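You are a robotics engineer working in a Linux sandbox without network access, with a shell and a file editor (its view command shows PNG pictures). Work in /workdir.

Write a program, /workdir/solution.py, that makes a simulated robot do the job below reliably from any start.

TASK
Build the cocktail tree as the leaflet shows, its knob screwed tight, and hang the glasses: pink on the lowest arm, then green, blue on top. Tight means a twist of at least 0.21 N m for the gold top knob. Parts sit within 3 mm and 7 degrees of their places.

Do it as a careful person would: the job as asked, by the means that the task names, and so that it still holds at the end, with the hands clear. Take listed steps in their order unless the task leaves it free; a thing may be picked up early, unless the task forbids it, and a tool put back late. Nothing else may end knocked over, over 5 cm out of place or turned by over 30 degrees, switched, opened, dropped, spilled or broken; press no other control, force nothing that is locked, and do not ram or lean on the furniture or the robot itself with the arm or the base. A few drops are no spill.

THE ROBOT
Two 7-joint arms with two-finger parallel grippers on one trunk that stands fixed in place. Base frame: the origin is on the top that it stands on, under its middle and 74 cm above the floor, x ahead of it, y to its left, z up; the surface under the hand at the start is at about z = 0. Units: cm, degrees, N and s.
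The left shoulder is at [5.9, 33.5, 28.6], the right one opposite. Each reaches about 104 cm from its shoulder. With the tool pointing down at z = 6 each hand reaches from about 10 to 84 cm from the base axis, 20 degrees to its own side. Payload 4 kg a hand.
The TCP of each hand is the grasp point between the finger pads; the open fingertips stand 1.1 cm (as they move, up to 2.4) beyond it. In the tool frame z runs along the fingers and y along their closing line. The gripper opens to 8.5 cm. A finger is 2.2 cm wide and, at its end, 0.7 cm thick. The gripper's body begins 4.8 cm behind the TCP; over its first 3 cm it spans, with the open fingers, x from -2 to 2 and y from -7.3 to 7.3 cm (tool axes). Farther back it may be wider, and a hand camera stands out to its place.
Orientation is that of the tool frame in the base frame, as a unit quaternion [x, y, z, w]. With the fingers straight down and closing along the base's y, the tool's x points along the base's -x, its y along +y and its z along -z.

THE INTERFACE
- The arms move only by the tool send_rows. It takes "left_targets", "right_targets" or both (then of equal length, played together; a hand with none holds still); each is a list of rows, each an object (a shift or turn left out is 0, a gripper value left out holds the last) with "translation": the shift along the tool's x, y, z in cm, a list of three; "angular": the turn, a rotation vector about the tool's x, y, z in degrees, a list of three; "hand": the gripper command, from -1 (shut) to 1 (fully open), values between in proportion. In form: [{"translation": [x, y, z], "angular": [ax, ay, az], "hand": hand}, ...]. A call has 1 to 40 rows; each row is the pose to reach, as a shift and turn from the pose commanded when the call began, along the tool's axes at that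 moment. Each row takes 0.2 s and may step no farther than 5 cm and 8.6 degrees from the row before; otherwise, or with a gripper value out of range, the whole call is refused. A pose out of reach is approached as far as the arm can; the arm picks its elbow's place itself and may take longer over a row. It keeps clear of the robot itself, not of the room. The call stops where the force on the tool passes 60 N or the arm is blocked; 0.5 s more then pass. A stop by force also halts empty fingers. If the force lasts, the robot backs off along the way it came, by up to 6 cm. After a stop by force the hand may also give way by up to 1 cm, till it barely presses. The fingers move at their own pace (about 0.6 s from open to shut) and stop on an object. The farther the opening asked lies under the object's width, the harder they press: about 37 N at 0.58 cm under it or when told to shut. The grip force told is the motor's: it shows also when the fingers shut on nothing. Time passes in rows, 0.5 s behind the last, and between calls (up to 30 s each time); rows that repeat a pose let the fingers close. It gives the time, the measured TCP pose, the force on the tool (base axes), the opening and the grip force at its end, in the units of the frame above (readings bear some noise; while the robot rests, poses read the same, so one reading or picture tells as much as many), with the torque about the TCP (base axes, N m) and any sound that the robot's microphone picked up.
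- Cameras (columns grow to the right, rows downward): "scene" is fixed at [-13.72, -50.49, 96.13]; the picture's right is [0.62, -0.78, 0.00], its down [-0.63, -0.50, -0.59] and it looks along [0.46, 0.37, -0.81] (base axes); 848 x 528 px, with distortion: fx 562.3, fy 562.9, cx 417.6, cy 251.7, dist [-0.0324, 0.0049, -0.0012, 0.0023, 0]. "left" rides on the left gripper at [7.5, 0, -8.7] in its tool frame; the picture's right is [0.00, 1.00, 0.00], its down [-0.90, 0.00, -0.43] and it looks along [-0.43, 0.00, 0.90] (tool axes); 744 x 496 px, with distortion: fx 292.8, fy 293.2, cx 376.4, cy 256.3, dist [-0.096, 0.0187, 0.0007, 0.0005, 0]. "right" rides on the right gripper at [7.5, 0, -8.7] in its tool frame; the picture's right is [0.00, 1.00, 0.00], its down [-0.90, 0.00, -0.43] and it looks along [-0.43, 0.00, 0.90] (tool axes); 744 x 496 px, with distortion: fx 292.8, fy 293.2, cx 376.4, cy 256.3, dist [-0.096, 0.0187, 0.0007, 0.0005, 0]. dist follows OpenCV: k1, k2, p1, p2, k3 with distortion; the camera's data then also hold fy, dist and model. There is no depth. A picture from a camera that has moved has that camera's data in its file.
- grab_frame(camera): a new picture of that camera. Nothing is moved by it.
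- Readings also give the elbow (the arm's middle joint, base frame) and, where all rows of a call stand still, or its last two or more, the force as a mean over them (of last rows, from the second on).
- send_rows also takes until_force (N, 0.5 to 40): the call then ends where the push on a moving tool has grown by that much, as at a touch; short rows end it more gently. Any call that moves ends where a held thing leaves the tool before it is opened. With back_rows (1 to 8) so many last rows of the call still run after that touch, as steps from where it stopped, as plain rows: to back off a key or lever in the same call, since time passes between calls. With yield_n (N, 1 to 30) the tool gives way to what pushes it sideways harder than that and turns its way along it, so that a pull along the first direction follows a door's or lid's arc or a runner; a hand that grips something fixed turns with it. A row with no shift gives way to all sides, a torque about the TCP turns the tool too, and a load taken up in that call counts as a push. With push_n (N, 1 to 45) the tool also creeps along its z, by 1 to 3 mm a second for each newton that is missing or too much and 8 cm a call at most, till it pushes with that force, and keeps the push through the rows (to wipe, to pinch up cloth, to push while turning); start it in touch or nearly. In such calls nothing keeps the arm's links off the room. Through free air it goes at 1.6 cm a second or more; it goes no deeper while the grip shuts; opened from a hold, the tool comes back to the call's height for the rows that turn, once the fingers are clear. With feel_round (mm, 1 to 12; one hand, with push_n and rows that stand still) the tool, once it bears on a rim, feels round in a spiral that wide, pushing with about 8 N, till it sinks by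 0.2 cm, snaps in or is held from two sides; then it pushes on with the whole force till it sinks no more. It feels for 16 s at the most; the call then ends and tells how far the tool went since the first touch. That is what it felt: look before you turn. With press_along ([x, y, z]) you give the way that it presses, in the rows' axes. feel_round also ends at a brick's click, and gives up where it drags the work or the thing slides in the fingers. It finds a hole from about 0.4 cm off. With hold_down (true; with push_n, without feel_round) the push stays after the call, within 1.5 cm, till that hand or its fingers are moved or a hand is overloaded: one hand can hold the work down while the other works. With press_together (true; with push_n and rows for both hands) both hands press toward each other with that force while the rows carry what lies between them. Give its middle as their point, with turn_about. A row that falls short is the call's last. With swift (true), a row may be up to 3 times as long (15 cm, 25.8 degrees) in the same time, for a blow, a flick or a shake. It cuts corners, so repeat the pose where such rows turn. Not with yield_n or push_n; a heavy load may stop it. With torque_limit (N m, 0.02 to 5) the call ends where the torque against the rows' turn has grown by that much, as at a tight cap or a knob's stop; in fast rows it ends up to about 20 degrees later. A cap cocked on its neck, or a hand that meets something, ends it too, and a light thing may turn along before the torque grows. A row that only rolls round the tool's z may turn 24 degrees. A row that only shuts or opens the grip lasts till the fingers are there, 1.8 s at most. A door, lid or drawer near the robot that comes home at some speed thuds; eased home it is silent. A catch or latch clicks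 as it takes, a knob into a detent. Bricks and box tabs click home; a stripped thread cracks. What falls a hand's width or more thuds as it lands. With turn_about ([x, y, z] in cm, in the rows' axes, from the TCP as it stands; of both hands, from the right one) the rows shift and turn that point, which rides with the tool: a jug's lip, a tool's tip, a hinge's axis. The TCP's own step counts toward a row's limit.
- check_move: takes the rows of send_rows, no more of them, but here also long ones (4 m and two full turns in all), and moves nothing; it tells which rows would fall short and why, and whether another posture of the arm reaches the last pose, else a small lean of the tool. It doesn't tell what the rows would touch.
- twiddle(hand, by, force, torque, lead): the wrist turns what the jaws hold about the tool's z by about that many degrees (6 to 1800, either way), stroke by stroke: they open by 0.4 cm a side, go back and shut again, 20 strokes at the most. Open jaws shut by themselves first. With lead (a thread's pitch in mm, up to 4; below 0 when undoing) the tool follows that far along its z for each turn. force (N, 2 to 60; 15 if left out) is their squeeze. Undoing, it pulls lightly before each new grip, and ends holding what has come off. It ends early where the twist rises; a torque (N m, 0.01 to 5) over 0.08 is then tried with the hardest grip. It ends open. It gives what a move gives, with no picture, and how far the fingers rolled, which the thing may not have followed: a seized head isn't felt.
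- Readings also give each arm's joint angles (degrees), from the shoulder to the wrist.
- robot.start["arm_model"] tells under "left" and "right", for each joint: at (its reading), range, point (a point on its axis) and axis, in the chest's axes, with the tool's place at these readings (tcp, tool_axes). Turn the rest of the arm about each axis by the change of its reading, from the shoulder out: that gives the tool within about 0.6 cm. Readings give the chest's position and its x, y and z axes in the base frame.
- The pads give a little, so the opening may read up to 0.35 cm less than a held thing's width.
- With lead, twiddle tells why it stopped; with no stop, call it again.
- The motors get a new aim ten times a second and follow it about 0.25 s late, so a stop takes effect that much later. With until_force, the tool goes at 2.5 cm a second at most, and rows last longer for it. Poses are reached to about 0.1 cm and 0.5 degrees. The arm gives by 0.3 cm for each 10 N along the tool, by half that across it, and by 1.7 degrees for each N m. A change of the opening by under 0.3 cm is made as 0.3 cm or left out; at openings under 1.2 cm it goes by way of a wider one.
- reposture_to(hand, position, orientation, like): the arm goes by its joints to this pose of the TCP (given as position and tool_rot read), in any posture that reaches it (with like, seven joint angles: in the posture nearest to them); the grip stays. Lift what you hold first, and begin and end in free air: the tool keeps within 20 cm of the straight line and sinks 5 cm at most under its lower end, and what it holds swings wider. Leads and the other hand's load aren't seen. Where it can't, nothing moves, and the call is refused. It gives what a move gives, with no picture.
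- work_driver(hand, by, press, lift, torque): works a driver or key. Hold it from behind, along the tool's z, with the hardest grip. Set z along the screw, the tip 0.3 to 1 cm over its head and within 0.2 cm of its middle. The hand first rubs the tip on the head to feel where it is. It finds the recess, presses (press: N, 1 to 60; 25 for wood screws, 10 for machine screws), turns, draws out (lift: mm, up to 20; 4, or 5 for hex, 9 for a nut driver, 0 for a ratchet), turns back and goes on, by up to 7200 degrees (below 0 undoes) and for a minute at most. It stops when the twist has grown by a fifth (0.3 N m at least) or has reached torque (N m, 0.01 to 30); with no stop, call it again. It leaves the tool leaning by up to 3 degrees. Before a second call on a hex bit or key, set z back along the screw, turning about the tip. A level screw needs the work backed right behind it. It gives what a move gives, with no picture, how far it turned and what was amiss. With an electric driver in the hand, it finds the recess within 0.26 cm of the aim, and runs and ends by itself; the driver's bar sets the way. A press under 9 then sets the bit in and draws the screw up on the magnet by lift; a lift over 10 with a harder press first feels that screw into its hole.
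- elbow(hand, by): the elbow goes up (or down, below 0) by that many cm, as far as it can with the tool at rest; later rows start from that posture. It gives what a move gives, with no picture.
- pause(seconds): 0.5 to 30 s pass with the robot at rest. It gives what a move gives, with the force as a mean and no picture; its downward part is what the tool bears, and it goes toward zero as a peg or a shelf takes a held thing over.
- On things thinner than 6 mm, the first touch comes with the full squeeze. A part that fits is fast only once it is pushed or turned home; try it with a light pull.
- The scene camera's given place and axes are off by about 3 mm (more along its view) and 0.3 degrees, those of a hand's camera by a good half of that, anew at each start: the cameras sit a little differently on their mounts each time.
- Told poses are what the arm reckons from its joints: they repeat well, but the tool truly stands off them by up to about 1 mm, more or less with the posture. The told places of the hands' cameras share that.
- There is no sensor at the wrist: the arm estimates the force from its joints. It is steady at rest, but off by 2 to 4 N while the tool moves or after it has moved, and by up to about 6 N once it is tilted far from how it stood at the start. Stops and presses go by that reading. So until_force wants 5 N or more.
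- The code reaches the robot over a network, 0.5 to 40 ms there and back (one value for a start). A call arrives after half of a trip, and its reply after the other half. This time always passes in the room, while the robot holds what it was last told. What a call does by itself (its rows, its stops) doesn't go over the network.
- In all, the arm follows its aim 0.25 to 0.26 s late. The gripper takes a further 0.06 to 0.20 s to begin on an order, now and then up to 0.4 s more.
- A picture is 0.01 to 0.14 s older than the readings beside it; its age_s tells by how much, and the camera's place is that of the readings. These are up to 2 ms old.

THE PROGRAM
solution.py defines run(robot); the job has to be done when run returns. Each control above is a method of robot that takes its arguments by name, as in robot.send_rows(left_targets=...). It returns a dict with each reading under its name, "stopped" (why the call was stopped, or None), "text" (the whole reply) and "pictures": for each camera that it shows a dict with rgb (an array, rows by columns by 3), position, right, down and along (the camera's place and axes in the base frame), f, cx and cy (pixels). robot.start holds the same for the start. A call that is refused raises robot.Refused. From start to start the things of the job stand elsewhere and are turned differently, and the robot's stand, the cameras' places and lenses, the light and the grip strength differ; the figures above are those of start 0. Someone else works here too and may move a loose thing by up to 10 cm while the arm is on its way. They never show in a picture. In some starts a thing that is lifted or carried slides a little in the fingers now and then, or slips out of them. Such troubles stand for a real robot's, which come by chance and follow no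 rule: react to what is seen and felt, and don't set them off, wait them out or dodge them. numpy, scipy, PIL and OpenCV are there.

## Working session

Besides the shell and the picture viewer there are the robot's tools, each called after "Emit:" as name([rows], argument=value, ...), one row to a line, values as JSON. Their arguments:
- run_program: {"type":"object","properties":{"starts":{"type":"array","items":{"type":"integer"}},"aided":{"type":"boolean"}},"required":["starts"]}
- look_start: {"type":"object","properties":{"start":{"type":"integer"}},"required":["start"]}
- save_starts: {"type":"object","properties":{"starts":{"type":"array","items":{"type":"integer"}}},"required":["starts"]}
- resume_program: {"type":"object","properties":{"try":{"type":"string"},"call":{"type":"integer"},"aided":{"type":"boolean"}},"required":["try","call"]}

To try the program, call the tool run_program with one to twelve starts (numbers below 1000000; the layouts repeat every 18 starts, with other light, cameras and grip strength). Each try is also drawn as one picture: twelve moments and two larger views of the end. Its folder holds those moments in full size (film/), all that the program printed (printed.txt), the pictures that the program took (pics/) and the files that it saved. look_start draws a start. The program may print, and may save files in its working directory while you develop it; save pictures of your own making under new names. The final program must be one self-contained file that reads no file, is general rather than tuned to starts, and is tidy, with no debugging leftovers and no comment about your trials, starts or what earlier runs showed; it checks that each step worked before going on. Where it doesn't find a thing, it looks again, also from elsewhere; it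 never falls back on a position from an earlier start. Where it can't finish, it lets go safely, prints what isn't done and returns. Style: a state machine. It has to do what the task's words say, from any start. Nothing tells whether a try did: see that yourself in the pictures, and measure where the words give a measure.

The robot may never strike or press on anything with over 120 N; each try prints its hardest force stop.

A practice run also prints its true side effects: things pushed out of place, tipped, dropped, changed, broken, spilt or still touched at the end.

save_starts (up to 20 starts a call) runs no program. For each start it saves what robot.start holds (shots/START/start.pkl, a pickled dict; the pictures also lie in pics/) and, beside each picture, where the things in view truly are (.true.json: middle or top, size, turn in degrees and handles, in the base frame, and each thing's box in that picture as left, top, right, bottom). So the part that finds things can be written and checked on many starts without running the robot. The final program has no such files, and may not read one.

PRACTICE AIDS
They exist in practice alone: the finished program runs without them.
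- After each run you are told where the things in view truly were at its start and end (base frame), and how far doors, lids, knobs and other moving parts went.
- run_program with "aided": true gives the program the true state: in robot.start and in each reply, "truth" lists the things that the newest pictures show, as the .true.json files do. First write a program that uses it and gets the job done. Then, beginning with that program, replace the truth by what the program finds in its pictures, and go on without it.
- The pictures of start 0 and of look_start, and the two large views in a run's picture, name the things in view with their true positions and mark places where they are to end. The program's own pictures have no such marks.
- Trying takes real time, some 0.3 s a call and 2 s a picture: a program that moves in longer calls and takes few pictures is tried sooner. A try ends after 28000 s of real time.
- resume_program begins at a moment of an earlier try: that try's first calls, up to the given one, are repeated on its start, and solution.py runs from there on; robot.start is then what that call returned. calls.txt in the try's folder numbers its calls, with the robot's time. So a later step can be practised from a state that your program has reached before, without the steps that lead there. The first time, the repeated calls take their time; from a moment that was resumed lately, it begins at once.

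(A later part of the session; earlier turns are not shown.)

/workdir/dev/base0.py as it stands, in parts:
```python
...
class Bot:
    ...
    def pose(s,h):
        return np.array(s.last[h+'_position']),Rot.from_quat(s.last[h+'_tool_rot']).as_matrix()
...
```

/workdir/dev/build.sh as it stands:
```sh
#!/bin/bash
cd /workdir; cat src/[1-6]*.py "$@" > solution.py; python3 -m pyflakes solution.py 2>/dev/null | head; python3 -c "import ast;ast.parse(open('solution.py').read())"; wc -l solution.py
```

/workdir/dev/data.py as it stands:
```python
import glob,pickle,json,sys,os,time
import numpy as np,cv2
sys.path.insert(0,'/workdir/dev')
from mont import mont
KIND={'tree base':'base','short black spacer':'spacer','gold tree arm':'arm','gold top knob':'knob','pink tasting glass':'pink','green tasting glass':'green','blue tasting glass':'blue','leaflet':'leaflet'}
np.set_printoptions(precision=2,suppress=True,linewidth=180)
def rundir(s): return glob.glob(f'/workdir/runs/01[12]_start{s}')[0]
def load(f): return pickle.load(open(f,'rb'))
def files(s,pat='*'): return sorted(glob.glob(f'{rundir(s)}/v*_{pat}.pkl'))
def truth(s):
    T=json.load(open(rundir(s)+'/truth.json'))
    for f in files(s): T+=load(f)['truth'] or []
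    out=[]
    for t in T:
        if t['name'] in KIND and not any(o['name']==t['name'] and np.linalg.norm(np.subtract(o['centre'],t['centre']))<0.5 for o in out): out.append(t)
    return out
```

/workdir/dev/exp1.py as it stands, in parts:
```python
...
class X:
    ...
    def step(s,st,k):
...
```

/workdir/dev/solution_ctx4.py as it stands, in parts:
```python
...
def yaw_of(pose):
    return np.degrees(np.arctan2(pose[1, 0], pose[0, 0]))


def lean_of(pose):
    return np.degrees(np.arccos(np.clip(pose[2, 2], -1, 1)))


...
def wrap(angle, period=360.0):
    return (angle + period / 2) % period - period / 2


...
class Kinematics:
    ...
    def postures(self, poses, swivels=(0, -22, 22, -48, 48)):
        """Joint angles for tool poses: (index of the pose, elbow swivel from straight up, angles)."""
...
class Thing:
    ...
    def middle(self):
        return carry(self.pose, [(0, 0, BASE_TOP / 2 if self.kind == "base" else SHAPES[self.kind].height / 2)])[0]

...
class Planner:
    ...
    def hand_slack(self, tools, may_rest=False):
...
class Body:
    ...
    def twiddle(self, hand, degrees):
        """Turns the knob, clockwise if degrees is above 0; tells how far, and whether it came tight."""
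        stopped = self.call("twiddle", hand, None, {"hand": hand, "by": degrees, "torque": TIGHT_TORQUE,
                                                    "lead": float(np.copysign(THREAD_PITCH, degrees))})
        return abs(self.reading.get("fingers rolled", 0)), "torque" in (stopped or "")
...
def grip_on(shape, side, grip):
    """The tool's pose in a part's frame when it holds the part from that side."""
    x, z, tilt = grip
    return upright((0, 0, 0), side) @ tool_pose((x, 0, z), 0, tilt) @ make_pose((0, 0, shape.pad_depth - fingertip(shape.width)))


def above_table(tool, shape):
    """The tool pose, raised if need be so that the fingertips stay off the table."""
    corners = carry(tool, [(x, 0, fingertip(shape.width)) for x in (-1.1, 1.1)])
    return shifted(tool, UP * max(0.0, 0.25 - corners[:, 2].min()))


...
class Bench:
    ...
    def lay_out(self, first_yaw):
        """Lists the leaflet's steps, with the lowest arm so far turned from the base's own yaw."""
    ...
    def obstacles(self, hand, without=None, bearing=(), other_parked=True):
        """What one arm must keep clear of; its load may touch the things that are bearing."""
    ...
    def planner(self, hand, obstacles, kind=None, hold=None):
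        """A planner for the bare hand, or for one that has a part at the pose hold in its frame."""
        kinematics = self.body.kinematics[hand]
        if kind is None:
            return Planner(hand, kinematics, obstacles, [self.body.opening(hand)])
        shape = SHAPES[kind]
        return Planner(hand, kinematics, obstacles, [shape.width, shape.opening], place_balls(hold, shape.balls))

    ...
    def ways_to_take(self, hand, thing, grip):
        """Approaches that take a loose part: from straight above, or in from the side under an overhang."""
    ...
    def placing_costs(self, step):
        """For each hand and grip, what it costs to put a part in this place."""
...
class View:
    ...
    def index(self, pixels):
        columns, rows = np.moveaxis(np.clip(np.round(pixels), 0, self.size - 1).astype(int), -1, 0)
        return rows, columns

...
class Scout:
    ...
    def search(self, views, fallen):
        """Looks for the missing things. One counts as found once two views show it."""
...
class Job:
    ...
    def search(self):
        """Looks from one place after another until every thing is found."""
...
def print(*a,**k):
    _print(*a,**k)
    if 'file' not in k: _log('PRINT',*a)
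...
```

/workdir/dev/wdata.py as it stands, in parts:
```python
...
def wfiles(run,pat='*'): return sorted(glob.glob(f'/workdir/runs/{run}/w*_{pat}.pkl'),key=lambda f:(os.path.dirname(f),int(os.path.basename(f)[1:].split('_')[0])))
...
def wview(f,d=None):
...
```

Emit:
resume_program(try="014_start10", call=40, aided=true)

```text
start 10: the program ran to its end; ended at 117 s after 35 calls; force stops 0; side effects: ct spacer2 is still touched; picture: runs/015_start10/film.png
truly, at the start (base frame, cm): tree base middle [17.5, -16.8, 10.3], turned -12.0 degrees; short black spacer middle [41.8, -39.4, 2.3], turned -69.0 degrees; gold tree arm middle [18.2, 6.9, 0.6], turned -123.0 degrees; pink tasting glass middle [19.8, -31.6, 3.3], turned -153.0 degrees; pink tasting glass middle [33.2, -38.7, 3.3], turned -112.0 degrees; short black spacer middle [12.9, -42.8, 2.3], turned -44.0 degrees; gold tree arm middle [32.6, 7.3, 0.6], turned -81.0 degrees; green tasting glass middle [39.4, -69.0, 3.3], turned 136.0 degrees; green tasting glass middle [20.2, -65.0, 3.3], turned -156.0 degrees; short black spacer middle [35.6, -26.5, 2.3], turned -128.0 degrees; gold tree arm middle [43.0, 6.2, 0.6], turned 84.0 degrees; blue tasting glass middle [51.1, -53.6, 3.3], turned -109.0 degrees; blue tasting glass middle [41.5, -12.3, 3.3], turned -160.0 degrees; gold top knob middle [43.7, -33.0, 2.2], turned -22.0 degrees; leaflet middle [58.4, 12.5, 13.3], turned -91.0 degrees
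truly, at the end (base frame, cm): tree base middle [17.5, -16.8, 10.3], turned -12.0 degrees; short black spacer middle [41.8, -39.4, 2.3], turned -69.0 degrees; gold tree arm middle [18.2, 6.9, 0.6], turned -123.0 degrees; pink tasting glass middle [19.8, -31.6, 3.3], turned -153.0 degrees; pink tasting glass middle [33.2, -38.7, 3.3], turned -112.0 degrees; short black spacer middle [12.9, -42.8, 2.3], turned -44.0 degrees; gold tree arm middle [32.6, 7.3, 0.6], turned -81.0 degrees; green tasting glass middle [39.4, -69.0, 3.3], turned 136.0 degrees; green tasting glass middle [20.2, -65.0, 3.3], turned -156.0 degrees; short black spacer middle [17.7, -17.1, 21.6], turned 133.0 degrees; gold tree arm middle [43.0, 6.2, 0.6], turned 84.0 degrees; blue tasting glass middle [51.1, -53.6, 3.3], turned -109.0 degrees; blue tasting glass middle [41.5, -12.3, 3.3], turned -160.0 degrees; gold top knob middle [43.7, -33.0, 2.2], turned -22.0 degrees
OFF (0, 0) true [0. 0.] base [ 17.5 -16.8  10.3]
 stop False bottom 18.05 F [-1.2, 4.8, -0.1] T [-0.01, -0.31, 0.53] [0. 0.] 2 0
OFF (0.4, 0) true [0.4 0.1] base [ 17.5 -16.8  10.3]
 stop False bottom 18.05 F [-4.9, 1.6, 1.9] T [-0.03, -0.35, 0.22] [0.1 0.1] 3 0
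OFF (0, 0.4) true [0.1 0.4] base [ 17.5 -16.8  10.3]
 stop False bottom 18.15 F [-1.4, -3.9, 1.7] T [-0.01, -0.51, 0.15] [0.  0.2] 3 0
OFF (-0.7, 0) true [-0.7  0. ] base [ 17.5 -16.8  10.3]
 stop True bottom 20.65 F [-0.5, 1.9, 2.0] T [-0.12, -0.58, 0.39] [-0.8  0. ] 3 0
 feel 4.9 s bottom 19.35 F [-0.1, 2.8, 1.1] [-0.4  0. ] 3 0 base [ 17.5 -16.8  10.3] ['the right tool went since the first touch: [0.32, 0.01, -1.3]', 'stopped in row 2 (right hand): it sank and bears again, or is held from two sides; the commanded pose is now the measured one']
OFF (0.5, -0.5) true [ 0.5 -0.5] base [ 17.5 -16.8  10.3]
 stop True bottom 20.75 F [-1.1, 1.0, 1.5] T [-0.21, -0.42, 0.4] [ 0.5 -0.5] 3 0
 feel 5.9 s bottom 19.35 F [-1.0, 1.2, 2.0] [ 0.2 -0.3] 2 0 base [ 17.5 -16.8  10.3] ['the right tool went since the first touch: [-0.32, 0.19, -1.3]', 'stopped in row 2 (right hand): it sank and bears again, or is held from two sides; the commanded pose is now the measured one']
```

```bash
cd /workdir && echo --- 4; n=$(grep -n "no arm has" runs/014_start4/log.txt | head -1 | cut -d: -f1); sed -n $((n-13)),$((n))p runs/014_start4/log.txt | cut -c1-200; echo --- 11; n=$(grep -n "no arm has" runs/014_start11/log.txt | head -1 | cut -d: -f1); sed -n $((n-11)),$((n))p runs/014_start11/log.txt | cut -c1-200; echo --- 6;  n=$(grep -n "== screw" runs/014_start6/log.txt | head -1 | cut -d: -f1); sed -n $((n-11)),$((n+5))p runs/014_start6/log.txt | cut -c1-250
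```

```text
--- 4
 146.1 == carry spacer left cpu 28
 149.1   #93 in_hand [0.21 0.04 0.19] [-0.15 14.38  1.31] share 1.00 len 7.1 err [ 0.1   0.11 -0.09] yaw -130.0 tilt 0 raw [ 0.09  0.2  -0.  ]
 153.4   #95 at left [37.3  24.79 28.8 ] tilt -59 cost 2.4
 153.4 == align spacer left cpu 28
 153.4   #96 in_hand [-0.03  0.03  0.19] [-0.14  1.95  0.08] share 0.93 len 8.3 err [-0.17 -0.43 -0.24] yaw -118.0 tilt 15 raw [-0.05 -0.01 -0.02]
 153.4   follow True base [-0.1  -0.05  0.  ] 0.0 yaw -19.4 err [0.   0.16 0.05] yaw 101.0 tilt 0
 154.4   #98 in_hand [-0.01 -0.03 -0.07] [-0.36  0.03 -0.64] share 0.98 len 8.2 err [-0.2  -0.74 -0.4 ] yaw -119.0 tilt 17 raw [-0.01  0.01 -0.08]
 154.4   follow True base [-0.04 -0.06  0.  ] 0.0 yaw -19.4 err [-0.04  0.09  0.05] yaw 101.0 tilt 0
 156.0 == insert spacer left cpu 28
 159.4  #101 send_rows left [37.2  24.8  22.02] left [-0.04 -0.17  0.41] F [-1.2, -3.3, 0.7] gap 2.44 ["stopped in row 13 (left hand): the force on the tool changed by as much as was asked; the comman
 159.4 PRINT Setback: the spacer does not go down to its seat.
 159.4 == recover spacer left cpu 28
 162.0 == set_down spacer left cpu 28
 162.0 PRINT Setback: no arm has a way to get there.
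--- 11
 494.1   #434 in_hand [ 1.43 -0.07 -2.54] [ 0.13 34.1   0.6 ] share 0.53 len 7.8 err [ 0.27 -0.83  0.33] yaw 84.0 tilt 60 raw [-0.44  0.72  0.  ]
 494.1   follow True base [-0.    0.02  0.  ] 0.0 yaw -9.6 err [-0.04 -0.06  0.05] yaw 50.0 tilt 0
 494.1 == carry knob right cpu 66
 495.7   #437 in_hand [-0.8  -0.16  0.69] [-0.49  2.99 -5.09] share 0.59 len 9.2 err [-0.31  0.81 -0.02] yaw 84.0 tilt 60 raw [-0.06 -0.26  0.23]
 500.1   #440 at right [ 34.41 -22.83  26.99] tilt -97 cost 4.6
 500.1 == align knob right cpu 66
 500.1   #441 in_hand [-0.35  0.16 -0.44] [ 0.68 10.4   4.01] share 0.86 len 9.0 err [-0.04 -0.05  0.35] yaw 13.0 tilt 97 raw [-0.2  -0.07  0.62]
 500.1   follow True base [0.01 0.04 0.  ] 0.0 yaw -9.6 err [-0.04 -0.02  0.05] yaw 50.0 tilt 0
 500.1 == carry knob right cpu 66
 500.1   #442 in_hand [ 0.29  0.22 -0.93] [ 1.89 10.36  4.26] share 0.93 len 7.6 err [-0.11  0.    0.63] yaw 13.0 tilt 97 raw [-0.39  0.43  0.12]
 500.1 == set_down knob right cpu 66
 500.1 PRINT Setback: no arm has a way to get there.
--- 6
 577.6   #445 at right [17.56 -2.76 29.71] tilt -19 cost 1.5
 577.6 == align knob right cpu 80
 577.6   #446 in_hand [ 0.2  -0.01 -0.84] [ -0.1  -22.14   0.21] share 0.48 len 4.0 err [ 1.43  0.14 -0.67] yaw 53.0 tilt 19 raw [ 0.16  0.08 -0.14]
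 577.6   follow True base [0.02 0.04 0.  ] 0.0 yaw 8.9 err [0.18 0.08 0.05] yaw -171.0 tilt 0
 578.7   #448 in_hand [ 0.07 -0.02 -0.73] [  0.   -19.83  -0.24] share 0.43 len 5.2 err [ 1.34  0.13 -0.61] yaw 53.0 tilt 19 raw [ 0.31  0.08 -0.1 ]
 578.7   follow True base [-0.   -0.01  0.  ] 0.0 yaw 8.9 err [0.18 0.07 0.05] yaw -171.0 tilt 0
 580.2 == insert knob right cpu 80
 581.7  #451 send_rows right [17.55 -2.76 24.61] left [-0.03 -0.03 -0.04] F [1.2, -1.4, 1.3] gap 3.09 
 581.7 == release knob right cpu 80
 583.2  #452 send_rows right [17.56 -2.75 24.69] left [-0.02 -0.02  0.04] F [0.9, -0.7, 1.3] gap 5.37 ['heard: thud']
 585.3 == choose knob right cpu 80
 585.3 == screw knob right cpu 80
 587.2   #456 at right [19.58 -2.53 29.1 ] tilt 0 cost 1.9
 589.6  #457 send_rows right [19.55 -2.56 24.13] left [-0.03 -0.03 -0.01] F [0.5, 0.7, 2.1] gap 5.37 
 592.2  #458 twiddle right [19.55 -2.55 24.15] left  F [0.4, 0.7, 2.0] gap 0.0 ['fingers rolled: 0.0', 'strokes: 0', 'stopped: the jaws are shut, and hold nothing']
 593.0  #459 send_rows right [19.55 -2.55 24.15] left [-0.03 -0.02  0.01] F [0.5, 0.7, 2.0] gap 0.0 
 595.0  #460 twiddle right [19.55 -2.56 24.15] left  F [0.5, 0.7, 2.0] gap 0.0 ['fingers rolled: 0.0', 'strokes: 0', 'stopped: the jaws are shut, and hold nothing']
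```

```bash
cd /workdir && python3 - <<'EOF'
import glob,re,collections,numpy as np
D=collections.defaultdict(list)
for f in glob.glob('runs/01[34]_*/log.txt'):
    st=None;n=0
    for l in open(f):
        m=re.search(r'== (\w+) (\w*)',l)
        if m: prev=st; st=(m[1],m[2]); continue
        m=re.search(r'in_hand.*share ([\d.]+) len ([\d.]+)',l)
        if m and st[0]=='carry' and prev[0]=='grip': D[st[1] if st[1] in('arm','spacer','knob') else 'glass'].append((float(m[1]),float(m[2])))
for k,v in D.items():
    v=np.array(v); print(k,len(v),'share',np.sort(v[:,0])[:8],'len',np.sort(v[:,1])[[0,1,2,len(v)//2,-1]])
EOF
grep -h twiddle runs/013_start0/log.txt | cut -c1-420
```

```text
spacer 46 share [0.82 0.85 0.93 0.99 0.99 0.99 0.99 0.99] len [3.9 4.8 5.4 8.2 9.5]
arm 36 share [0.76 0.8  0.91 0.91 0.92 0.94 0.95 0.96] len [21.1 21.8 24.3 27.8 32.2]
knob 17 share [0.55 0.59 0.7  0.71 0.72 0.72 0.73 0.74] len [7.2 7.4 7.4 9.1 9.5]
glass 49 share [0.92 0.94 0.95 0.95 0.96 0.97 0.98 0.98] len [18.2 18.5 19.5 21.3 22.5]
 394.6  #239 twiddle right [42.71  1.81 23.94] left  F [2.4, 1.1, 1.4] gap 4.72 ['fingers rolled: 720.0', 'strokes: 6']
 458.9  #243 twiddle right [42.69  1.79 23.76] left  F [1.5, -0.1, 1.5] gap 4.76 ['fingers rolled: 720.0', 'strokes: 6']
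 521.1  #245 twiddle right [42.76  1.77 23.45] left  F [0.4, 1.3, 0.9] gap 4.72 ['fingers rolled: 720.0', 'strokes: 6']
 534.1  #247 twiddle right [42.83  1.68 23.43] left  F [0.2, -0.2, 0.4] gap 4.68 ['fingers rolled: 11.0', 'strokes: 2', 'stopped: the twist at the wrist rose to the torque asked for']
```

```bash
cd /workdir && cat dev/lib.py | head -40; cat >> dev/wdata.py <<'EOF'
def wbench(f):
    """bench with steps rebuilt"""
    v,s,d=wview(f); b=s.bench; old=b.fitted; arms=[t for t in old if t.kind=='arm']
    b.lay_out(round(wrap(yaw_of(arms[0].pose)-yaw_of(b.base.pose))/60)*60 if arms else 0)
    b.fitted=[min((st for st in b.steps if st.kind==t.kind),key=lambda st:np.linalg.norm(st.middle()-t.middle())) for t in old]
    b.held=d['held']
    return v,s,d,b,next((st for st in b.steps if st not in b.fitted),None)
EOF
dev/build.sh; cat > dev/v1.py <<'EOF'
from wdata import *
for run in ('014_start10','014_start3'):
    f=wfiles(run)[-1]; v,s,d,b,step=wbench(f)
    print(run,step.kind,b.base.pose[:3,3],[(t.kind,t.middle().round(1),round(lean_of(t.pose)),round(np.degrees(np.arctan2(t.pose[1,2],t.pose[0,2])))) for t in b.loose])
    pc=b.placing_costs(step); print({(k[0][0],k[1][2]):round(c,1) for k,c in pc.items()})
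    for t in b.loose:
        if t.kind==step.kind: print({(h[0],g[2]):len(b.ways_to_take(h,t,g)) for h,g in pc})
EOF
cd dev && python3 v1.py
```

```text
from data import *
exec(''.join(open(f).read() for f in sorted(glob.glob('/workdir/src/[1-6]*.py'))))
def tpose(t):
    k=KIND[t['name']]; return k,upright((*t['centre'][:2],t['foot_top_z'][0]),t['yaw'])
def toolof(d,h=None):
    h=h or d['cam']; r=d['reading']; return make_pose(r[h+'_position'],Rotation.from_quat(r[h+'_tool_rot']).as_matrix())
def overlay(view,items,box=None,scale=3,gamma=0.7,pad=14):
    P=[]
    for mesh,pose in items:
        p,n,t=mesh.outline(view,pose); P.append((view.project(carry(pose,p)),n))
    if box is None:
        A=np.vstack([p for p,_ in P]); lo=np.maximum(A.min(0)-pad,0).astype(int); hi=np.minimum(A.max(0)+pad,view.size).astype(int)
    else: lo,hi=np.array(box[:2]),np.array(box[2:])
    if scale>20: scale=scale/max(hi-lo)
    im=cv2.resize((255*(view.rgb[lo[1]:hi[1],lo[0]:hi[0],::-1]/255.)**gamma).astype(np.uint8),None,fx=scale,fy=scale,interpolation=cv2.INTER_CUBIC)
    for p,n in P:
        for q in (p-lo+0.5)*scale-0.5: cv2.circle(im,tuple(np.round(q*8).astype(int).tolist()),6,(255,255,0),-1,cv2.LINE_AA,3)
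    return im
class Fake: pass
class Rig:
    def __init__(s,st):
        r=Fake(); r.start=st; s.body=Body(r); s.eyes=Eyes(s.body); s.st=st
        for h in HANDS: s.eyes.calibrate(h,st['pictures'][h])
    def view(s,d):
        s.body.reading=d['reading']; return s.eyes.view(d['cam'],d['pic'])
    def start_views(s):
        s.body.reading=s.st; return [s.eyes.view(c,s.st['pictures'][c]) for c in ('left','right','scene')]
1761 solution.py
014_start10 blue [ 17.52 -16.55   0.  ] [('blue', array([ 36. , -10.6,   2.5]), 83, 130)]
{('l', -30): np.float64(2.4), ('l', -15): np.float64(3.2), ('l', -45): np.float64(3.3), ('l', 0): np.float64(4.2), ('l', 20): np.float64(3.5), ('l', 42): np.float64(4.1), ('r', -30): np.float64(1.9), ('r', -15): np.float64(2.5), ('r', -45): np.float64(3.1), ('r', 0): np.float64(4.1), ('r', 20): np.float64(4.3), ('r', 42): np.float64(5.1)}
{('l', -30): 0, ('l', -15): 0, ('l', -45): 0, ('l', 0): 0, ('l', 20): 0, ('l', 42): 0, ('r', -30): 0, ('r', -15): 0, ('r', -45): 0, ('r', 0): 0, ('r', 20): 0, ('r', 42): 0}
014_start3 knob [24.7  -7.88  0.  ] [('pink', array([ 39. , -21.6,   3.3]), 0, 0), ('pink', array([ 52.1, -20.4,   3.3]), 0, 0), ('green', array([ 33.4, -45.3,   3.3]), 0, 0), ('green', array([ 10.7, -43.1,   3.3]), 0, 0), ('blue', array([ 27.5, -22.8,   3.3]), 0, 0), ('blue', array([ 29.3, -35.1,   3.3]), 0, 0), ('knob', array([ 34.4, -35.2,   2.2]), 0, 0)]
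{('l', 0): np.float64(2.2), ('l', -20): np.float64(2.8), ('l', 20): np.float64(3.4), ('l', -42): np.float64(4.1), ('l', 42): np.float64(4.7), ('r', 0): np.float64(1.8), ('r', -20): np.float64(2.6), ('r', 20): np.float64(3.2), ('r', -42): np.float64(3.8), ('r', 42): np.float64(4.6)}
{('l', 0): 0, ('l', -20): 0, ('l', 20): 0, ('l', -42): 0, ('l', 42): 0, ('r', 0): 0, ('r', -20): 0, ('r', 20): 0, ('r', -42): 0, ('r', 42): 0}
```

```bash
cd /workdir/dev && cat > v2.py <<'EOF'
from wdata import *
f=wfiles('014_start10')[-1]; v,s,d,b,step=wbench(f); t=b.loose[0]; shape=SHAPES['blue']; print(t.pose.round(2))
for grip in shape.grips:
  for side in (0,180):
    tool=t.pose@grip_on(shape,side,grip)
    if tool[2,2]>-0.3: continue
    pl=b.planner('left',b.obstacles('left',without=t),'blue',np.linalg.inv(grip_on(shape,0,grip)))
    sl=pl.hand_slack(np.array([above_table(tool,shape)]),True)[0]
    print(grip,side,tool[:3,3].round(1),tool[:3,2].round(2),round(tool[2,1],2),sl.argmin(),sl.min().round(2),[len(k.postures(np.array([tool]))[0]) for k in b.body.kinematics.values()])
EOF
python3 v2.py
```

```text
[[ -0.08  -0.76  -0.64  38.11]
 [  0.09  -0.65   0.76 -13.11]
 [ -0.99   0.     0.12   2.1 ]
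 [  0.     0.     0.     1.  ]]
(0, 6.1, -30) 180 [33.9 -8.1  3.2] [ 0.52 -0.61 -0.6 ] -0.0 25 0.87 [5, 5]
(0, 6.1, -15) 180 [33.8 -8.1  3.1] [ 0.6  -0.71 -0.37] -0.0 0 0.91 [5, 6]
(0, 6.1, -45) 180 [33.9 -8.2  3.3] [ 0.4  -0.47 -0.79] -0.0 25 -0.48 [5, 6]
(0, 6.1, 20) 0 [33.8 -8.1  3.1] [ 0.58 -0.68 -0.45] 0.0 0 -1.9 [5, 6]
(0, 6.1, 42) 0 [33.9 -8.2  3.3] [ 0.42 -0.5  -0.75] 0.0 25 -0.31 [4, 6]
```

```bash
cd /workdir && grep -h -m1 "row's line" runs/014_start10/log.txt | cut -c100-420; n=$(grep -n "== insert knob" runs/013_start0/log.txt | head -1 | cut -d: -f1); sed -n $((n-6)),$((n+4))p runs/013_start0/log.txt | cut -c1-170; n=$(grep -n "fell short" runs/014_start8/log.txt | head -1 | cut -d: -f1); sed -n $((n-6)),$((n))p runs/014_start8/log.txt | cut -c1-200; cat > dev/x2.py <<'EOF'
import numpy as np
from scipy.spatial.transform import Rotation
np.set_printoptions(precision=2, suppress=True, linewidth=200)
NAME='gold top knob'; HALF=2.15
OFFS=[(0.7,0),(0,0.3),(0,0)]
def run(robot):
    H=min(('left','right'),key=lambda h:robot.start[h+'_position'][2])
    S={'r':robot.start}
    def P(): return np.array(S['r'][H+'_position'])
    R=Rotation.from_quat(robot.start[H+'_tool_rot']).as_matrix()
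    def send(rows,**k):
        S['r']=robot.send_rows(**{H+'_targets':rows},**k); return S['r']
    def to(p,pace=2.0,**k):
        d=np.array(p)-P(); n=int(np.ceil(max(np.linalg.norm(d)/pace,1)))
        return send([{'translation':(R.T@d*i/n).tolist()} for i in range(1,n+1)],**k)
    def truth():
        T=robot.grab_frame(camera=H)['truth']
        b=[t for t in T if t['name']=='tree base'][0]
        s=max([t for t in T if t['name']==NAME],key=lambda t:t['centre'][2])
        return np.array(b['centre']),np.array(s['centre']),s['tilt'],b['tilt']
    def extra(r): return [l[:110] for l in r['text'].split('\n') if l and not l.startswith(('time_s','left','right','chest','head pan'))]
    def show(n,r):
        b,s,st,bt=truth(); print(' ',n,bool(r['stopped']),r['time_s'],'z',P()[2],'bottom',round(s[2]-HALF,2),'F',r[H+'_force'],(s-b)[:2],st,bt,'base',b,extra(r) if n=='feel' else '')
    b,s,_,_=truth(); home=P()+[b[0]-s[0],b[1]-s[1],21.7+HALF-s[2]]
    for o in OFFS:
        to(home+[*o,0]); show('OFF'+str(o),to(home+[*o,0]))
        show('down',to(P()-[0,0,1.8],pace=0.25,until_force=8))
        show('feel',send([{}]*2,push_n=8,feel_round=9,press_along=(R.T@[0,0,-1]).tolist()))
        show('feel',send([{}]*2,push_n=8,feel_round=9,press_along=(R.T@[0,0,-1]).tolist()))
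        r=to(P()*[1,1,0]+home*[0,0,1],pace=0.2,until_force=8); show('up',r)
        if r['stopped']: return
EOF
cp dev/x2.py solution.py
```

```text
2.45 ["stopped in row 13 (right hand): the force on the tool changed by as much as was asked; the commanded pose now lies on the row's line, as far along as the tool got"]
 320.5   #226 at right [42.99  1.41 29.03] tilt -20 cost 2.5
 320.5 == align knob right cpu 36
 320.5   #227 in_hand [-0.    0.08  0.01] [-0.26  0.45  0.15] share 0.80 len 9.3 err [ 0.18 -0.17  0.11] yaw 85.0 tilt 0
 320.5   follow True base [ 0.11 -0.07  0.  ] -0.0 yaw -0.6 err [ 0.11 -0.27  0.05] yaw -1.0 tilt 0
 321.6   #229 in_hand [-0.03  0.05 -0.09] [ 0.19 -1.76 -0.33] share 0.56 len 6.9 err [ 0.11 -0.15  0.04] yaw 85.0 tilt 0
 321.6   follow True base [0.02 0.01 0.  ] -0.0 yaw -0.6 err [ 0.13 -0.25  0.05] yaw -1.0 tilt 0
 321.6 == insert knob right cpu 36
 323.2  #230 send_rows right [43.19  1.36 24.17] left [0.07 0.01 0.2 ] F [2.4, 2.0, 4.7] gap 3.12 
 323.2 == release knob right cpu 36
 324.8  #231 send_rows right [43.16  1.36 23.97] left [0.04 0.01 0.  ] F [0.3, 2.3, 1.4] gap 5.4 
 327.1 == choose knob right cpu 36
 427.9  #279 twiddle right [ 48.28 -16.7   23.95] left  F [0.0, 0.5, -1.2] gap 4.72 ['fingers rolled: 720.0', 'strokes: 5']
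 431.1  #280 send_rows right [ 48.21 -16.83  23.82] left [-0.15 -0.25 -0.07] F [0.5, 0.1, -0.3] gap 4.68 
 491.9  #283 twiddle right [ 48.31 -16.7   23.15] left  F [0.3, 0.6, -1.1] gap 4.64 ['fingers rolled: 700.0', 'strokes: 5']
 493.2  #284 send_rows right [ 48.26 -16.76  23.16] left [-0.1  -0.18 -0.49] F [0.2, 0.8, -0.6] gap 4.64 
 554.9  #287 twiddle right [ 48.3  -16.7   22.32] left  F [0.5, 0.8, -1.2] gap 4.64 ['fingers rolled: 700.0', 'strokes: 5']
 556.3  #288 send_rows right [ 48.33 -16.74  22.39] left [-0.03 -0.16 -1.01] F [0.6, 0.2, -1.6] gap 4.64 
 556.3 PRINT Setback: the right hand was stopped: the move fell short.
```

```bash
cd /workdir && n=$(grep -n "fell short" runs/014_start8/log.txt | head -1 | cut -d: -f1); sed -n $((n-24)),$((n-6))p runs/014_start8/log.txt | cut -c1-210; sed -n $((n+1)),$((n+10))p runs/014_start8/log.txt | cut -c1-210; ls runs/014_start8 | grep -v "^w" | head
```

```text
 362.7   #265 in_hand [-0.34 -0.    1.08] [ 0.64 12.13  0.28] share 0.72 len 4.1 err [0.6  0.4  1.21] yaw -107.0 tilt 11 raw [0.12 0.04 0.08]
 362.7   follow True base [0.03 0.03 0.  ] 0.0 yaw -24.9 err [0.12 0.13 0.05] yaw -85.0 tilt 0
 362.7 == carry knob right cpu 42
 362.7   #266 in_hand [0.02 0.01 0.02] [-0.27  0.79  0.57] share 0.66 len 4.4 err [0.15 0.05 0.04] yaw -107.0 tilt 11 raw [0.12 0.04 0.06]
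 364.6   #267 at right [ 48.43 -16.58  29.17] tilt -1 cost 1.9
 364.6 == align knob right cpu 42
 364.6   #268 in_hand [-0.03  0.   -0.06] [-0.68 -0.17  0.2 ] share 0.69 len 4.7 err [0.11 0.13 0.03] yaw -107.0 tilt 1 raw [0.06 0.13 0.13]
 364.6   follow True base [-0.02 -0.01  0.  ] 0.0 yaw -24.9 err [0.09 0.12 0.05] yaw -85.0 tilt 0
 365.7   #270 in_hand [ 1.64  0.02 -0.55] [-4.1  32.28  1.57] share 0.48 len 5.7 err [0.09 0.1  0.  ] yaw -107.0 tilt 1 raw [0.36 0.5  0.22]
 365.7   follow True base [-0.03 -0.    0.  ] 0.0 yaw -24.9 err [0.06 0.12 0.05] yaw -85.0 tilt 0
 366.6 == insert knob right cpu 42
 368.1  #272 send_rows right [ 48.44 -16.6   24.22] left [0.06 0.   0.11] F [-0.6, 1.3, 1.9] gap 3.16 
 368.1 == release knob right cpu 42
 369.6  #273 send_rows right [ 48.42 -16.57  24.12] left [0.04 0.03 0.01] F [0.6, 0.9, 0.7] gap 5.44 
 371.9 == choose knob right cpu 42
 371.9 == screw knob right cpu 42
 372.8   #277 at right [ 48.36 -16.58  29.1 ] tilt 0 cost 1.8
 375.3  #278 send_rows right [ 48.37 -16.58  24.16] left [0.01 0.   0.02] F [1.6, 0.9, -0.9] gap 5.4 
 427.9  #279 twiddle right [ 48.28 -16.7   23.95] left  F [0.0, 0.5, -1.2] gap 4.72 ['fingers rolled: 720.0', 'strokes: 5']
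 556.3 == recover knob right cpu 42
 557.0 PRINT Setback: the right hand was stopped: the move fell short.
 557.0 == recover knob right cpu 42
 557.8 PRINT Setback: the right hand was stopped: the move fell short.
 557.8 == recover knob right cpu 42
 558.5 PRINT Setback: the right hand was stopped: the move fell short.
 558.5 == recover knob right cpu 42
 559.2 PRINT Setback: the right hand was stopped: the move fell short.
 559.2 == recover knob right cpu 42
 559.9 PRINT Setback: the right hand was stopped: the move fell short.
calls.txt
film
film.png
log.txt
pics
printed.txt
solution.py
```

Emit:
resume_program(try="013_start0", call=229, aided=true)

```text
start 0: the program ran to its end; ended at 360 s after 12 calls; force stops 0; side effects: ct knob is still touched; picture: runs/016_start0/film.png
truly, at the start (base frame, cm): tree base middle [42.7, 1.9, 10.3], turned -1.0 degrees; short black spacer middle [35.6, -16.8, 2.3], turned -168.0 degrees; gold tree arm middle [9.5, 20.8, 0.6], turned 14.0 degrees; pink tasting glass middle [59.3, -19.0, 3.3], turned -126.0 degrees; pink tasting glass middle [34.6, -26.3, 3.3], turned 53.0 degrees; short black spacer middle [13.0, -38.5, 2.3], turned 26.0 degrees; gold tree arm middle [30.4, 28.7, 0.6], turned -106.0 degrees; green tasting glass middle [29.0, -49.3, 3.3], turned -100.0 degrees; green tasting glass middle [47.4, -44.5, 3.3], turned -173.0 degrees; short black spacer middle [29.6, -10.6, 2.3], turned -100.0 degrees; gold tree arm middle [41.3, 33.6, 0.6], turned -85.0 degrees; blue tasting glass middle [25.0, -19.1, 3.3], turned -158.0 degrees; blue tasting glass middle [17.8, 3.6, 3.3], turned -120.0 degrees; gold top knob middle [32.0, -36.4, 2.2], turned 70.0 degrees; leaflet middle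 [57.8, 36.9, 13.3], turned -91.0 degrees
truly, at the end (base frame, cm): tree base middle [42.7, 1.9, 10.3], turned -1.0 degrees; short black spacer middle [42.7, 1.8, 10.4], turned -139.0 degrees; gold tree arm middle [42.8, 1.8, 18.9], turned -121.0 degrees; pink tasting glass middle [59.3, -19.0, 3.3], turned -126.0 degrees; pink tasting glass middle [34.6, -26.3, 3.3], turned 53.0 degrees; short black spacer middle [42.7, 1.8, 16.1], turned 11.0 degrees; gold tree arm middle [42.8, 1.8, 7.5], turned 119.0 degrees; green tasting glass middle [29.0, -49.3, 3.3], turned -100.0 degrees; green tasting glass middle [47.4, -44.5, 3.3], turned -173.0 degrees; short black spacer middle [42.7, 1.9, 4.7], turned -57.0 degrees; gold tree arm middle [42.7, 1.8, 13.2], turned 179.0 degrees; blue tasting glass middle [25.0, -19.1, 3.3], turned -158.0 degrees; blue tasting glass middle [17.8, 3.6, 3.3], turned -120.0 degrees; gold top knob middle [42.7, 1.9, 22.4], turned 83.0 degrees; leaflet middle [57.8, 36.9, 13.3], turned -91.0 degrees
  OFF(0.7, 0) False 322.9 z 25.55 bottom 21.65 F [1.6, 0.8, 0.5] [0.7 0.1] 0 0 base [42.7  1.9 10.3] 
  down True 325.1 z 24.58 bottom 20.65 F [1.3, 0.0, 2.7] [0.7 0. ] 0 0 base [42.7  1.9 10.3] 
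  feel True 341.0 z 24.07 bottom 20.25 F [1.2, 0.9, 3.7] [0. 0.] 0 0 base [42.7  1.9 10.3] ['the right tool went since the first touch: [-0.64, -0.02, -0.47]', 'stopped in row 2 (right hand): it sank and bears again, or is held from two sides; the commanded pose is now t']
  feel False 358.1 z 24.03 bottom 20.25 F [6.9, 3.7, 9.7] [0. 0.] 0 0 base [42.7  1.9 10.3] ['the right tool went since the first touch: [-0.08, -0.02, -0.08]']
  up True 359.6 z 24.03 bottom 20.25 F [2.4, 1.3, 1.5] [0. 0.] 0 0 base [42.7  1.9 10.3]
```

```bash
cd /workdir && cat > solution.py <<'EOF'
import numpy as np
def run(robot):
    H='right'
    print({k:v for k,v in robot.start.items() if k.startswith(('right','left_j','left_p'))}, 'arm_model' in robot.start)
    for i in range(3):
        r=robot.twiddle(hand=H,by=720,torque=0.35,lead=1.25)
        print([l for l in r['text'].split('\n') if not l.startswith(('left','chest','head'))])
    print(robot.check_move(right_targets=[{'translation':[0,0,-1]},{'translation':[0,0,-3]}])['text'][:600])
EOF
```

```text
(no output)
```

Emit:
resume_program(try="014_start8", call=278)

```text
start 8: the program ran to its end; ended at 550 s after 4 calls; force stops 0; side effects: none; picture: runs/017_start8/film.png
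truly, at the start (base frame, cm): tree base middle [48.3, -16.7, 10.3], turned -85.0 degrees; short black spacer middle [32.4, -3.8, 2.3], turned 101.0 degrees; gold tree arm middle [12.7, 13.9, 0.6], turned 76.0 degrees; pink tasting glass middle [25.2, -5.0, 3.3], turned 4.0 degrees; pink tasting glass middle [10.0, -6.2, 3.3], turned -89.0 degrees; short black spacer middle [45.6, -39.5, 2.3], turned 39.0 degrees; gold tree arm middle [23.6, 14.0, 0.6], turned 83.0 degrees; green tasting glass middle [29.4, -32.3, 3.3], turned 41.0 degrees; green tasting glass middle [18.4, -45.6, 3.3], turned 75.0 degrees; short black spacer middle [30.0, -17.8, 2.3], turned 126.0 degrees; gold tree arm middle [34.8, 17.4, 0.6], turned -93.0 degrees; blue tasting glass middle [14.7, -26.1, 3.3], turned 74.0 degrees; blue tasting glass middle [60.1, -38.5, 3.3], turned 86.0 degrees; gold top knob middle [39.2, -32.2, 2.2], turned 141.0 degrees; leaflet middle [58.7, 22.0, 13.3], turned -93.0 degrees
truly, at the end (base frame, cm): tree base middle [48.3, -16.7, 10.3], turned -85.0 degrees; short black spacer middle [48.3, -16.7, 10.3], turned 150.0 degrees; gold tree arm middle [48.3, -16.7, 18.9], turned 34.0 degrees; pink tasting glass middle [25.2, -5.0, 3.3], turned 4.0 degrees; pink tasting glass middle [10.0, -6.2, 3.3], turned -89.0 degrees; short black spacer middle [48.3, -16.6, 16.0], turned 89.0 degrees; gold tree arm middle [48.3, -16.7, 7.5], turned 95.0 degrees; green tasting glass middle [29.4, -32.3, 3.3], turned 41.0 degrees; green tasting glass middle [18.4, -45.6, 3.3], turned 75.0 degrees; short black spacer middle [48.3, -16.6, 4.6], turned -175.0 degrees; gold tree arm middle [48.3, -16.7, 13.2], turned 155.0 degrees; blue tasting glass middle [14.7, -26.1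, 3.3], turned 74.0 degrees; blue tasting glass middle [60.1, -38.5, 3.3], turned 86.0 degrees; gold top knob middle [48.3, -16.7, 21.6], turned -101.0 degrees; leaflet middle [58.7, 22.0, 13.3], turned -93.0 degrees
{'left_position': [47.26, 17.87, 89.99], 'left_joint angles': [25.5, 2.9, 7.0, 20.0, -1.4, 85.1, 0.3], 'right_position': [48.37, -16.59, 24.13], 'right_tool_rot': [0.953, 0.302, -0.002, 0.0], 'right_force': [1.6, 0.9, -0.9], 'right_wrist_torque': [-0.07, 0.2, -0.03], 'right_finger_gap': 5.4, 'right_finger_force': 0.1, 'right_joint angles': [20.5, 23.2, -0.7, 89.5, 0.3, 67.5, 14.0], 'right_elbow': [21.68, -27.7, 67.32], "right joints allow a turn about the tool's z of": [250.0, -220.0]} True
['time_s: 427.9', 'right_position: [48.28, -16.69, 23.93]', 'right_tool_rot: [-0.3, 0.954, 0.004, 0.0]', 'right_force: [0.0, 0.5, -1.2]', 'right_mean force: [0.01, 0.36, -1.36]', 'right_wrist_torque: [0.06, -0.12, -0.16]', 'right_finger_gap: 4.72', 'right_finger_force: 0.1', 'right_joint angles: [54.5, 28.8, 52.1, 91.6, -24.2, 71.5, -143.0]', 'right_elbow: [18.71, -16.61, 65.19]', 'fingers rolled: 720.0', 'strokes: 5']
['time_s: 488.9', 'right_position: [48.29, -16.7, 23.71]', 'right_tool_rot: [-0.299, 0.954, 0.005, 0.007]', 'right_force: [0.6, 0.0, -2.1]', 'right_mean force: [0.33, -0.29, -2.37]', 'right_wrist_torque: [0.02, 0.23, -0.09]', 'right_finger_gap: 4.68', 'right_finger_force: 0.1', 'right_joint angles: [54.9, 28.4, 52.2, 92.8, -24.3, 70.0, -143.0]', 'right_elbow: [18.4, -16.72, 65.42]', 'fingers rolled: 720.0', 'strokes: 5']
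['time_s: 550.2', 'right_position: [48.27, -16.68, 23.5]', 'right_tool_rot: [-0.295, 0.956, -0.001, 0.01]', 'right_force: [-0.2, 0.9, -1.2]', 'right_mean force: [-0.27, 0.87, -1.38]', 'right_wrist_torque: [0.02, -0.04, -0.02]', 'right_finger_gap: 4.56', 'right_finger_force: 0.1', 'right_joint angles: [56.4, 28.8, 53.9, 93.3, -24.7, 69.4, -143.2]', 'right_elbow: [18.11, -16.19, 65.19]', 'fingers rolled: 720.0', 'strokes: 5']
every row is in reach
```

```bash
cd /workdir && python3 - <<'EOF'
s=open('dev/x2.py').read()
i=s.index("    for o in OFFS:")
s=s[:i]+'''    to(home); show('home',to(home))
    show('down',to(P()-[0,0,2.2],pace=0.3,until_force=8))
    p=P()
    show('pull',to(P()+[0,0,0.7],pace=0.1,until_force=8))
    for k in range(3): show('lift',send([{'translation':(R.T@[0,0,0.3]).tolist()}]*3))
    show('back',to(p,pace=0.2,until_force=30))
'''
open('solution.py','w').write(s)
EOF
grep -n "twiddle" runs/013_start0/calls.txt
```

```text
239:239 394.6 s twiddle
243:243 458.9 s twiddle
245:245 521.1 s twiddle
247:247 534.1 s twiddle
```

Emit:
resume_program(try="013_start0", call=229, aided=true)

```text
start 0: the program ran to its end; ended at 333 s after 16 calls; force stops 0; side effects: ct knob is still touched; picture: runs/018_start0/film.png
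truly, at the start (base frame, cm): tree base middle [42.7, 1.9, 10.3], turned -1.0 degrees; short black spacer middle [35.6, -16.8, 2.3], turned -168.0 degrees; gold tree arm middle [9.5, 20.8, 0.6], turned 14.0 degrees; pink tasting glass middle [59.3, -19.0, 3.3], turned -126.0 degrees; pink tasting glass middle [34.6, -26.3, 3.3], turned 53.0 degrees; short black spacer middle [13.0, -38.5, 2.3], turned 26.0 degrees; gold tree arm middle [30.4, 28.7, 0.6], turned -106.0 degrees; green tasting glass middle [29.0, -49.3, 3.3], turned -100.0 degrees; green tasting glass middle [47.4, -44.5, 3.3], turned -173.0 degrees; short black spacer middle [29.6, -10.6, 2.3], turned -100.0 degrees; gold tree arm middle [41.3, 33.6, 0.6], turned -85.0 degrees; blue tasting glass middle [25.0, -19.1, 3.3], turned -158.0 degrees; blue tasting glass middle [17.8, 3.6, 3.3], turned -120.0 degrees; gold top knob middle [32.0, -36.4, 2.2], turned 70.0 degrees; leaflet middle [57.8, 36.9, 13.3], turned -91.0 degrees
truly, at the end (base frame, cm): tree base middle [42.7, 1.9, 10.3], turned -1.0 degrees; short black spacer middle [42.7, 1.8, 10.4], turned -139.0 degrees; gold tree arm middle [42.8, 1.8, 18.9], turned -121.0 degrees; pink tasting glass middle [59.3, -19.0, 3.3], turned -126.0 degrees; pink tasting glass middle [34.6, -26.3, 3.3], turned 53.0 degrees; short black spacer middle [42.7, 1.8, 16.1], turned 11.0 degrees; gold tree arm middle [42.8, 1.8, 7.5], turned 119.0 degrees; green tasting glass middle [29.0, -49.3, 3.3], turned -100.0 degrees; green tasting glass middle [47.4, -44.5, 3.3], turned -173.0 degrees; short black spacer middle [42.7, 1.9, 4.7], turned -57.0 degrees; gold tree arm middle [42.7, 1.8, 13.2], turned 179.0 degrees; blue tasting glass middle [25.0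, -19.1, 3.3], turned -158.0 degrees; blue tasting glass middle [17.8, 3.6, 3.3], turned -120.0 degrees; gold top knob middle [42.7, 1.9, 22.4], turned 85.0 degrees; leaflet middle [57.8, 36.9, 13.3], turned -91.0 degrees
  home False 322.9 z 25.45 bottom 21.55 F [2.1, 1.2, 0.0] [0. 0.] 0 0 base [42.7  1.9 10.3] 
  down True 325.1 z 24.12 bottom 20.25 F [1.7, 1.0, 2.8] [0. 0.] 0 0 base [42.7  1.9 10.3] 
  pull False 327.0 z 24.89 bottom 20.95 F [1.2, 0.0, -2.1] [-0.1  0. ] 0 0 base [42.7  1.9 10.3] 
  lift False 328.1 z 25.11 bottom 21.25 F [1.5, -0.5, -1.4] [-0.1  0. ] 0 0 base [42.7  1.9 10.3] 
  lift False 329.3 z 25.39 bottom 21.45 F [2.3, 0.3, -0.8] [-0.1  0. ] 0 0 base [42.7  1.9 10.3] 
  lift False 330.4 z 25.69 bottom 21.85 F [2.0, 1.2, -1.3] [-0.1  0. ] 0 0 base [42.7  1.9 10.3] 
  back False 332.6 z 24.1 bottom 20.25 F [-0.1, 0.7, 1.7] [0. 0.] 0 0 base [42.7  1.9 10.3]
```

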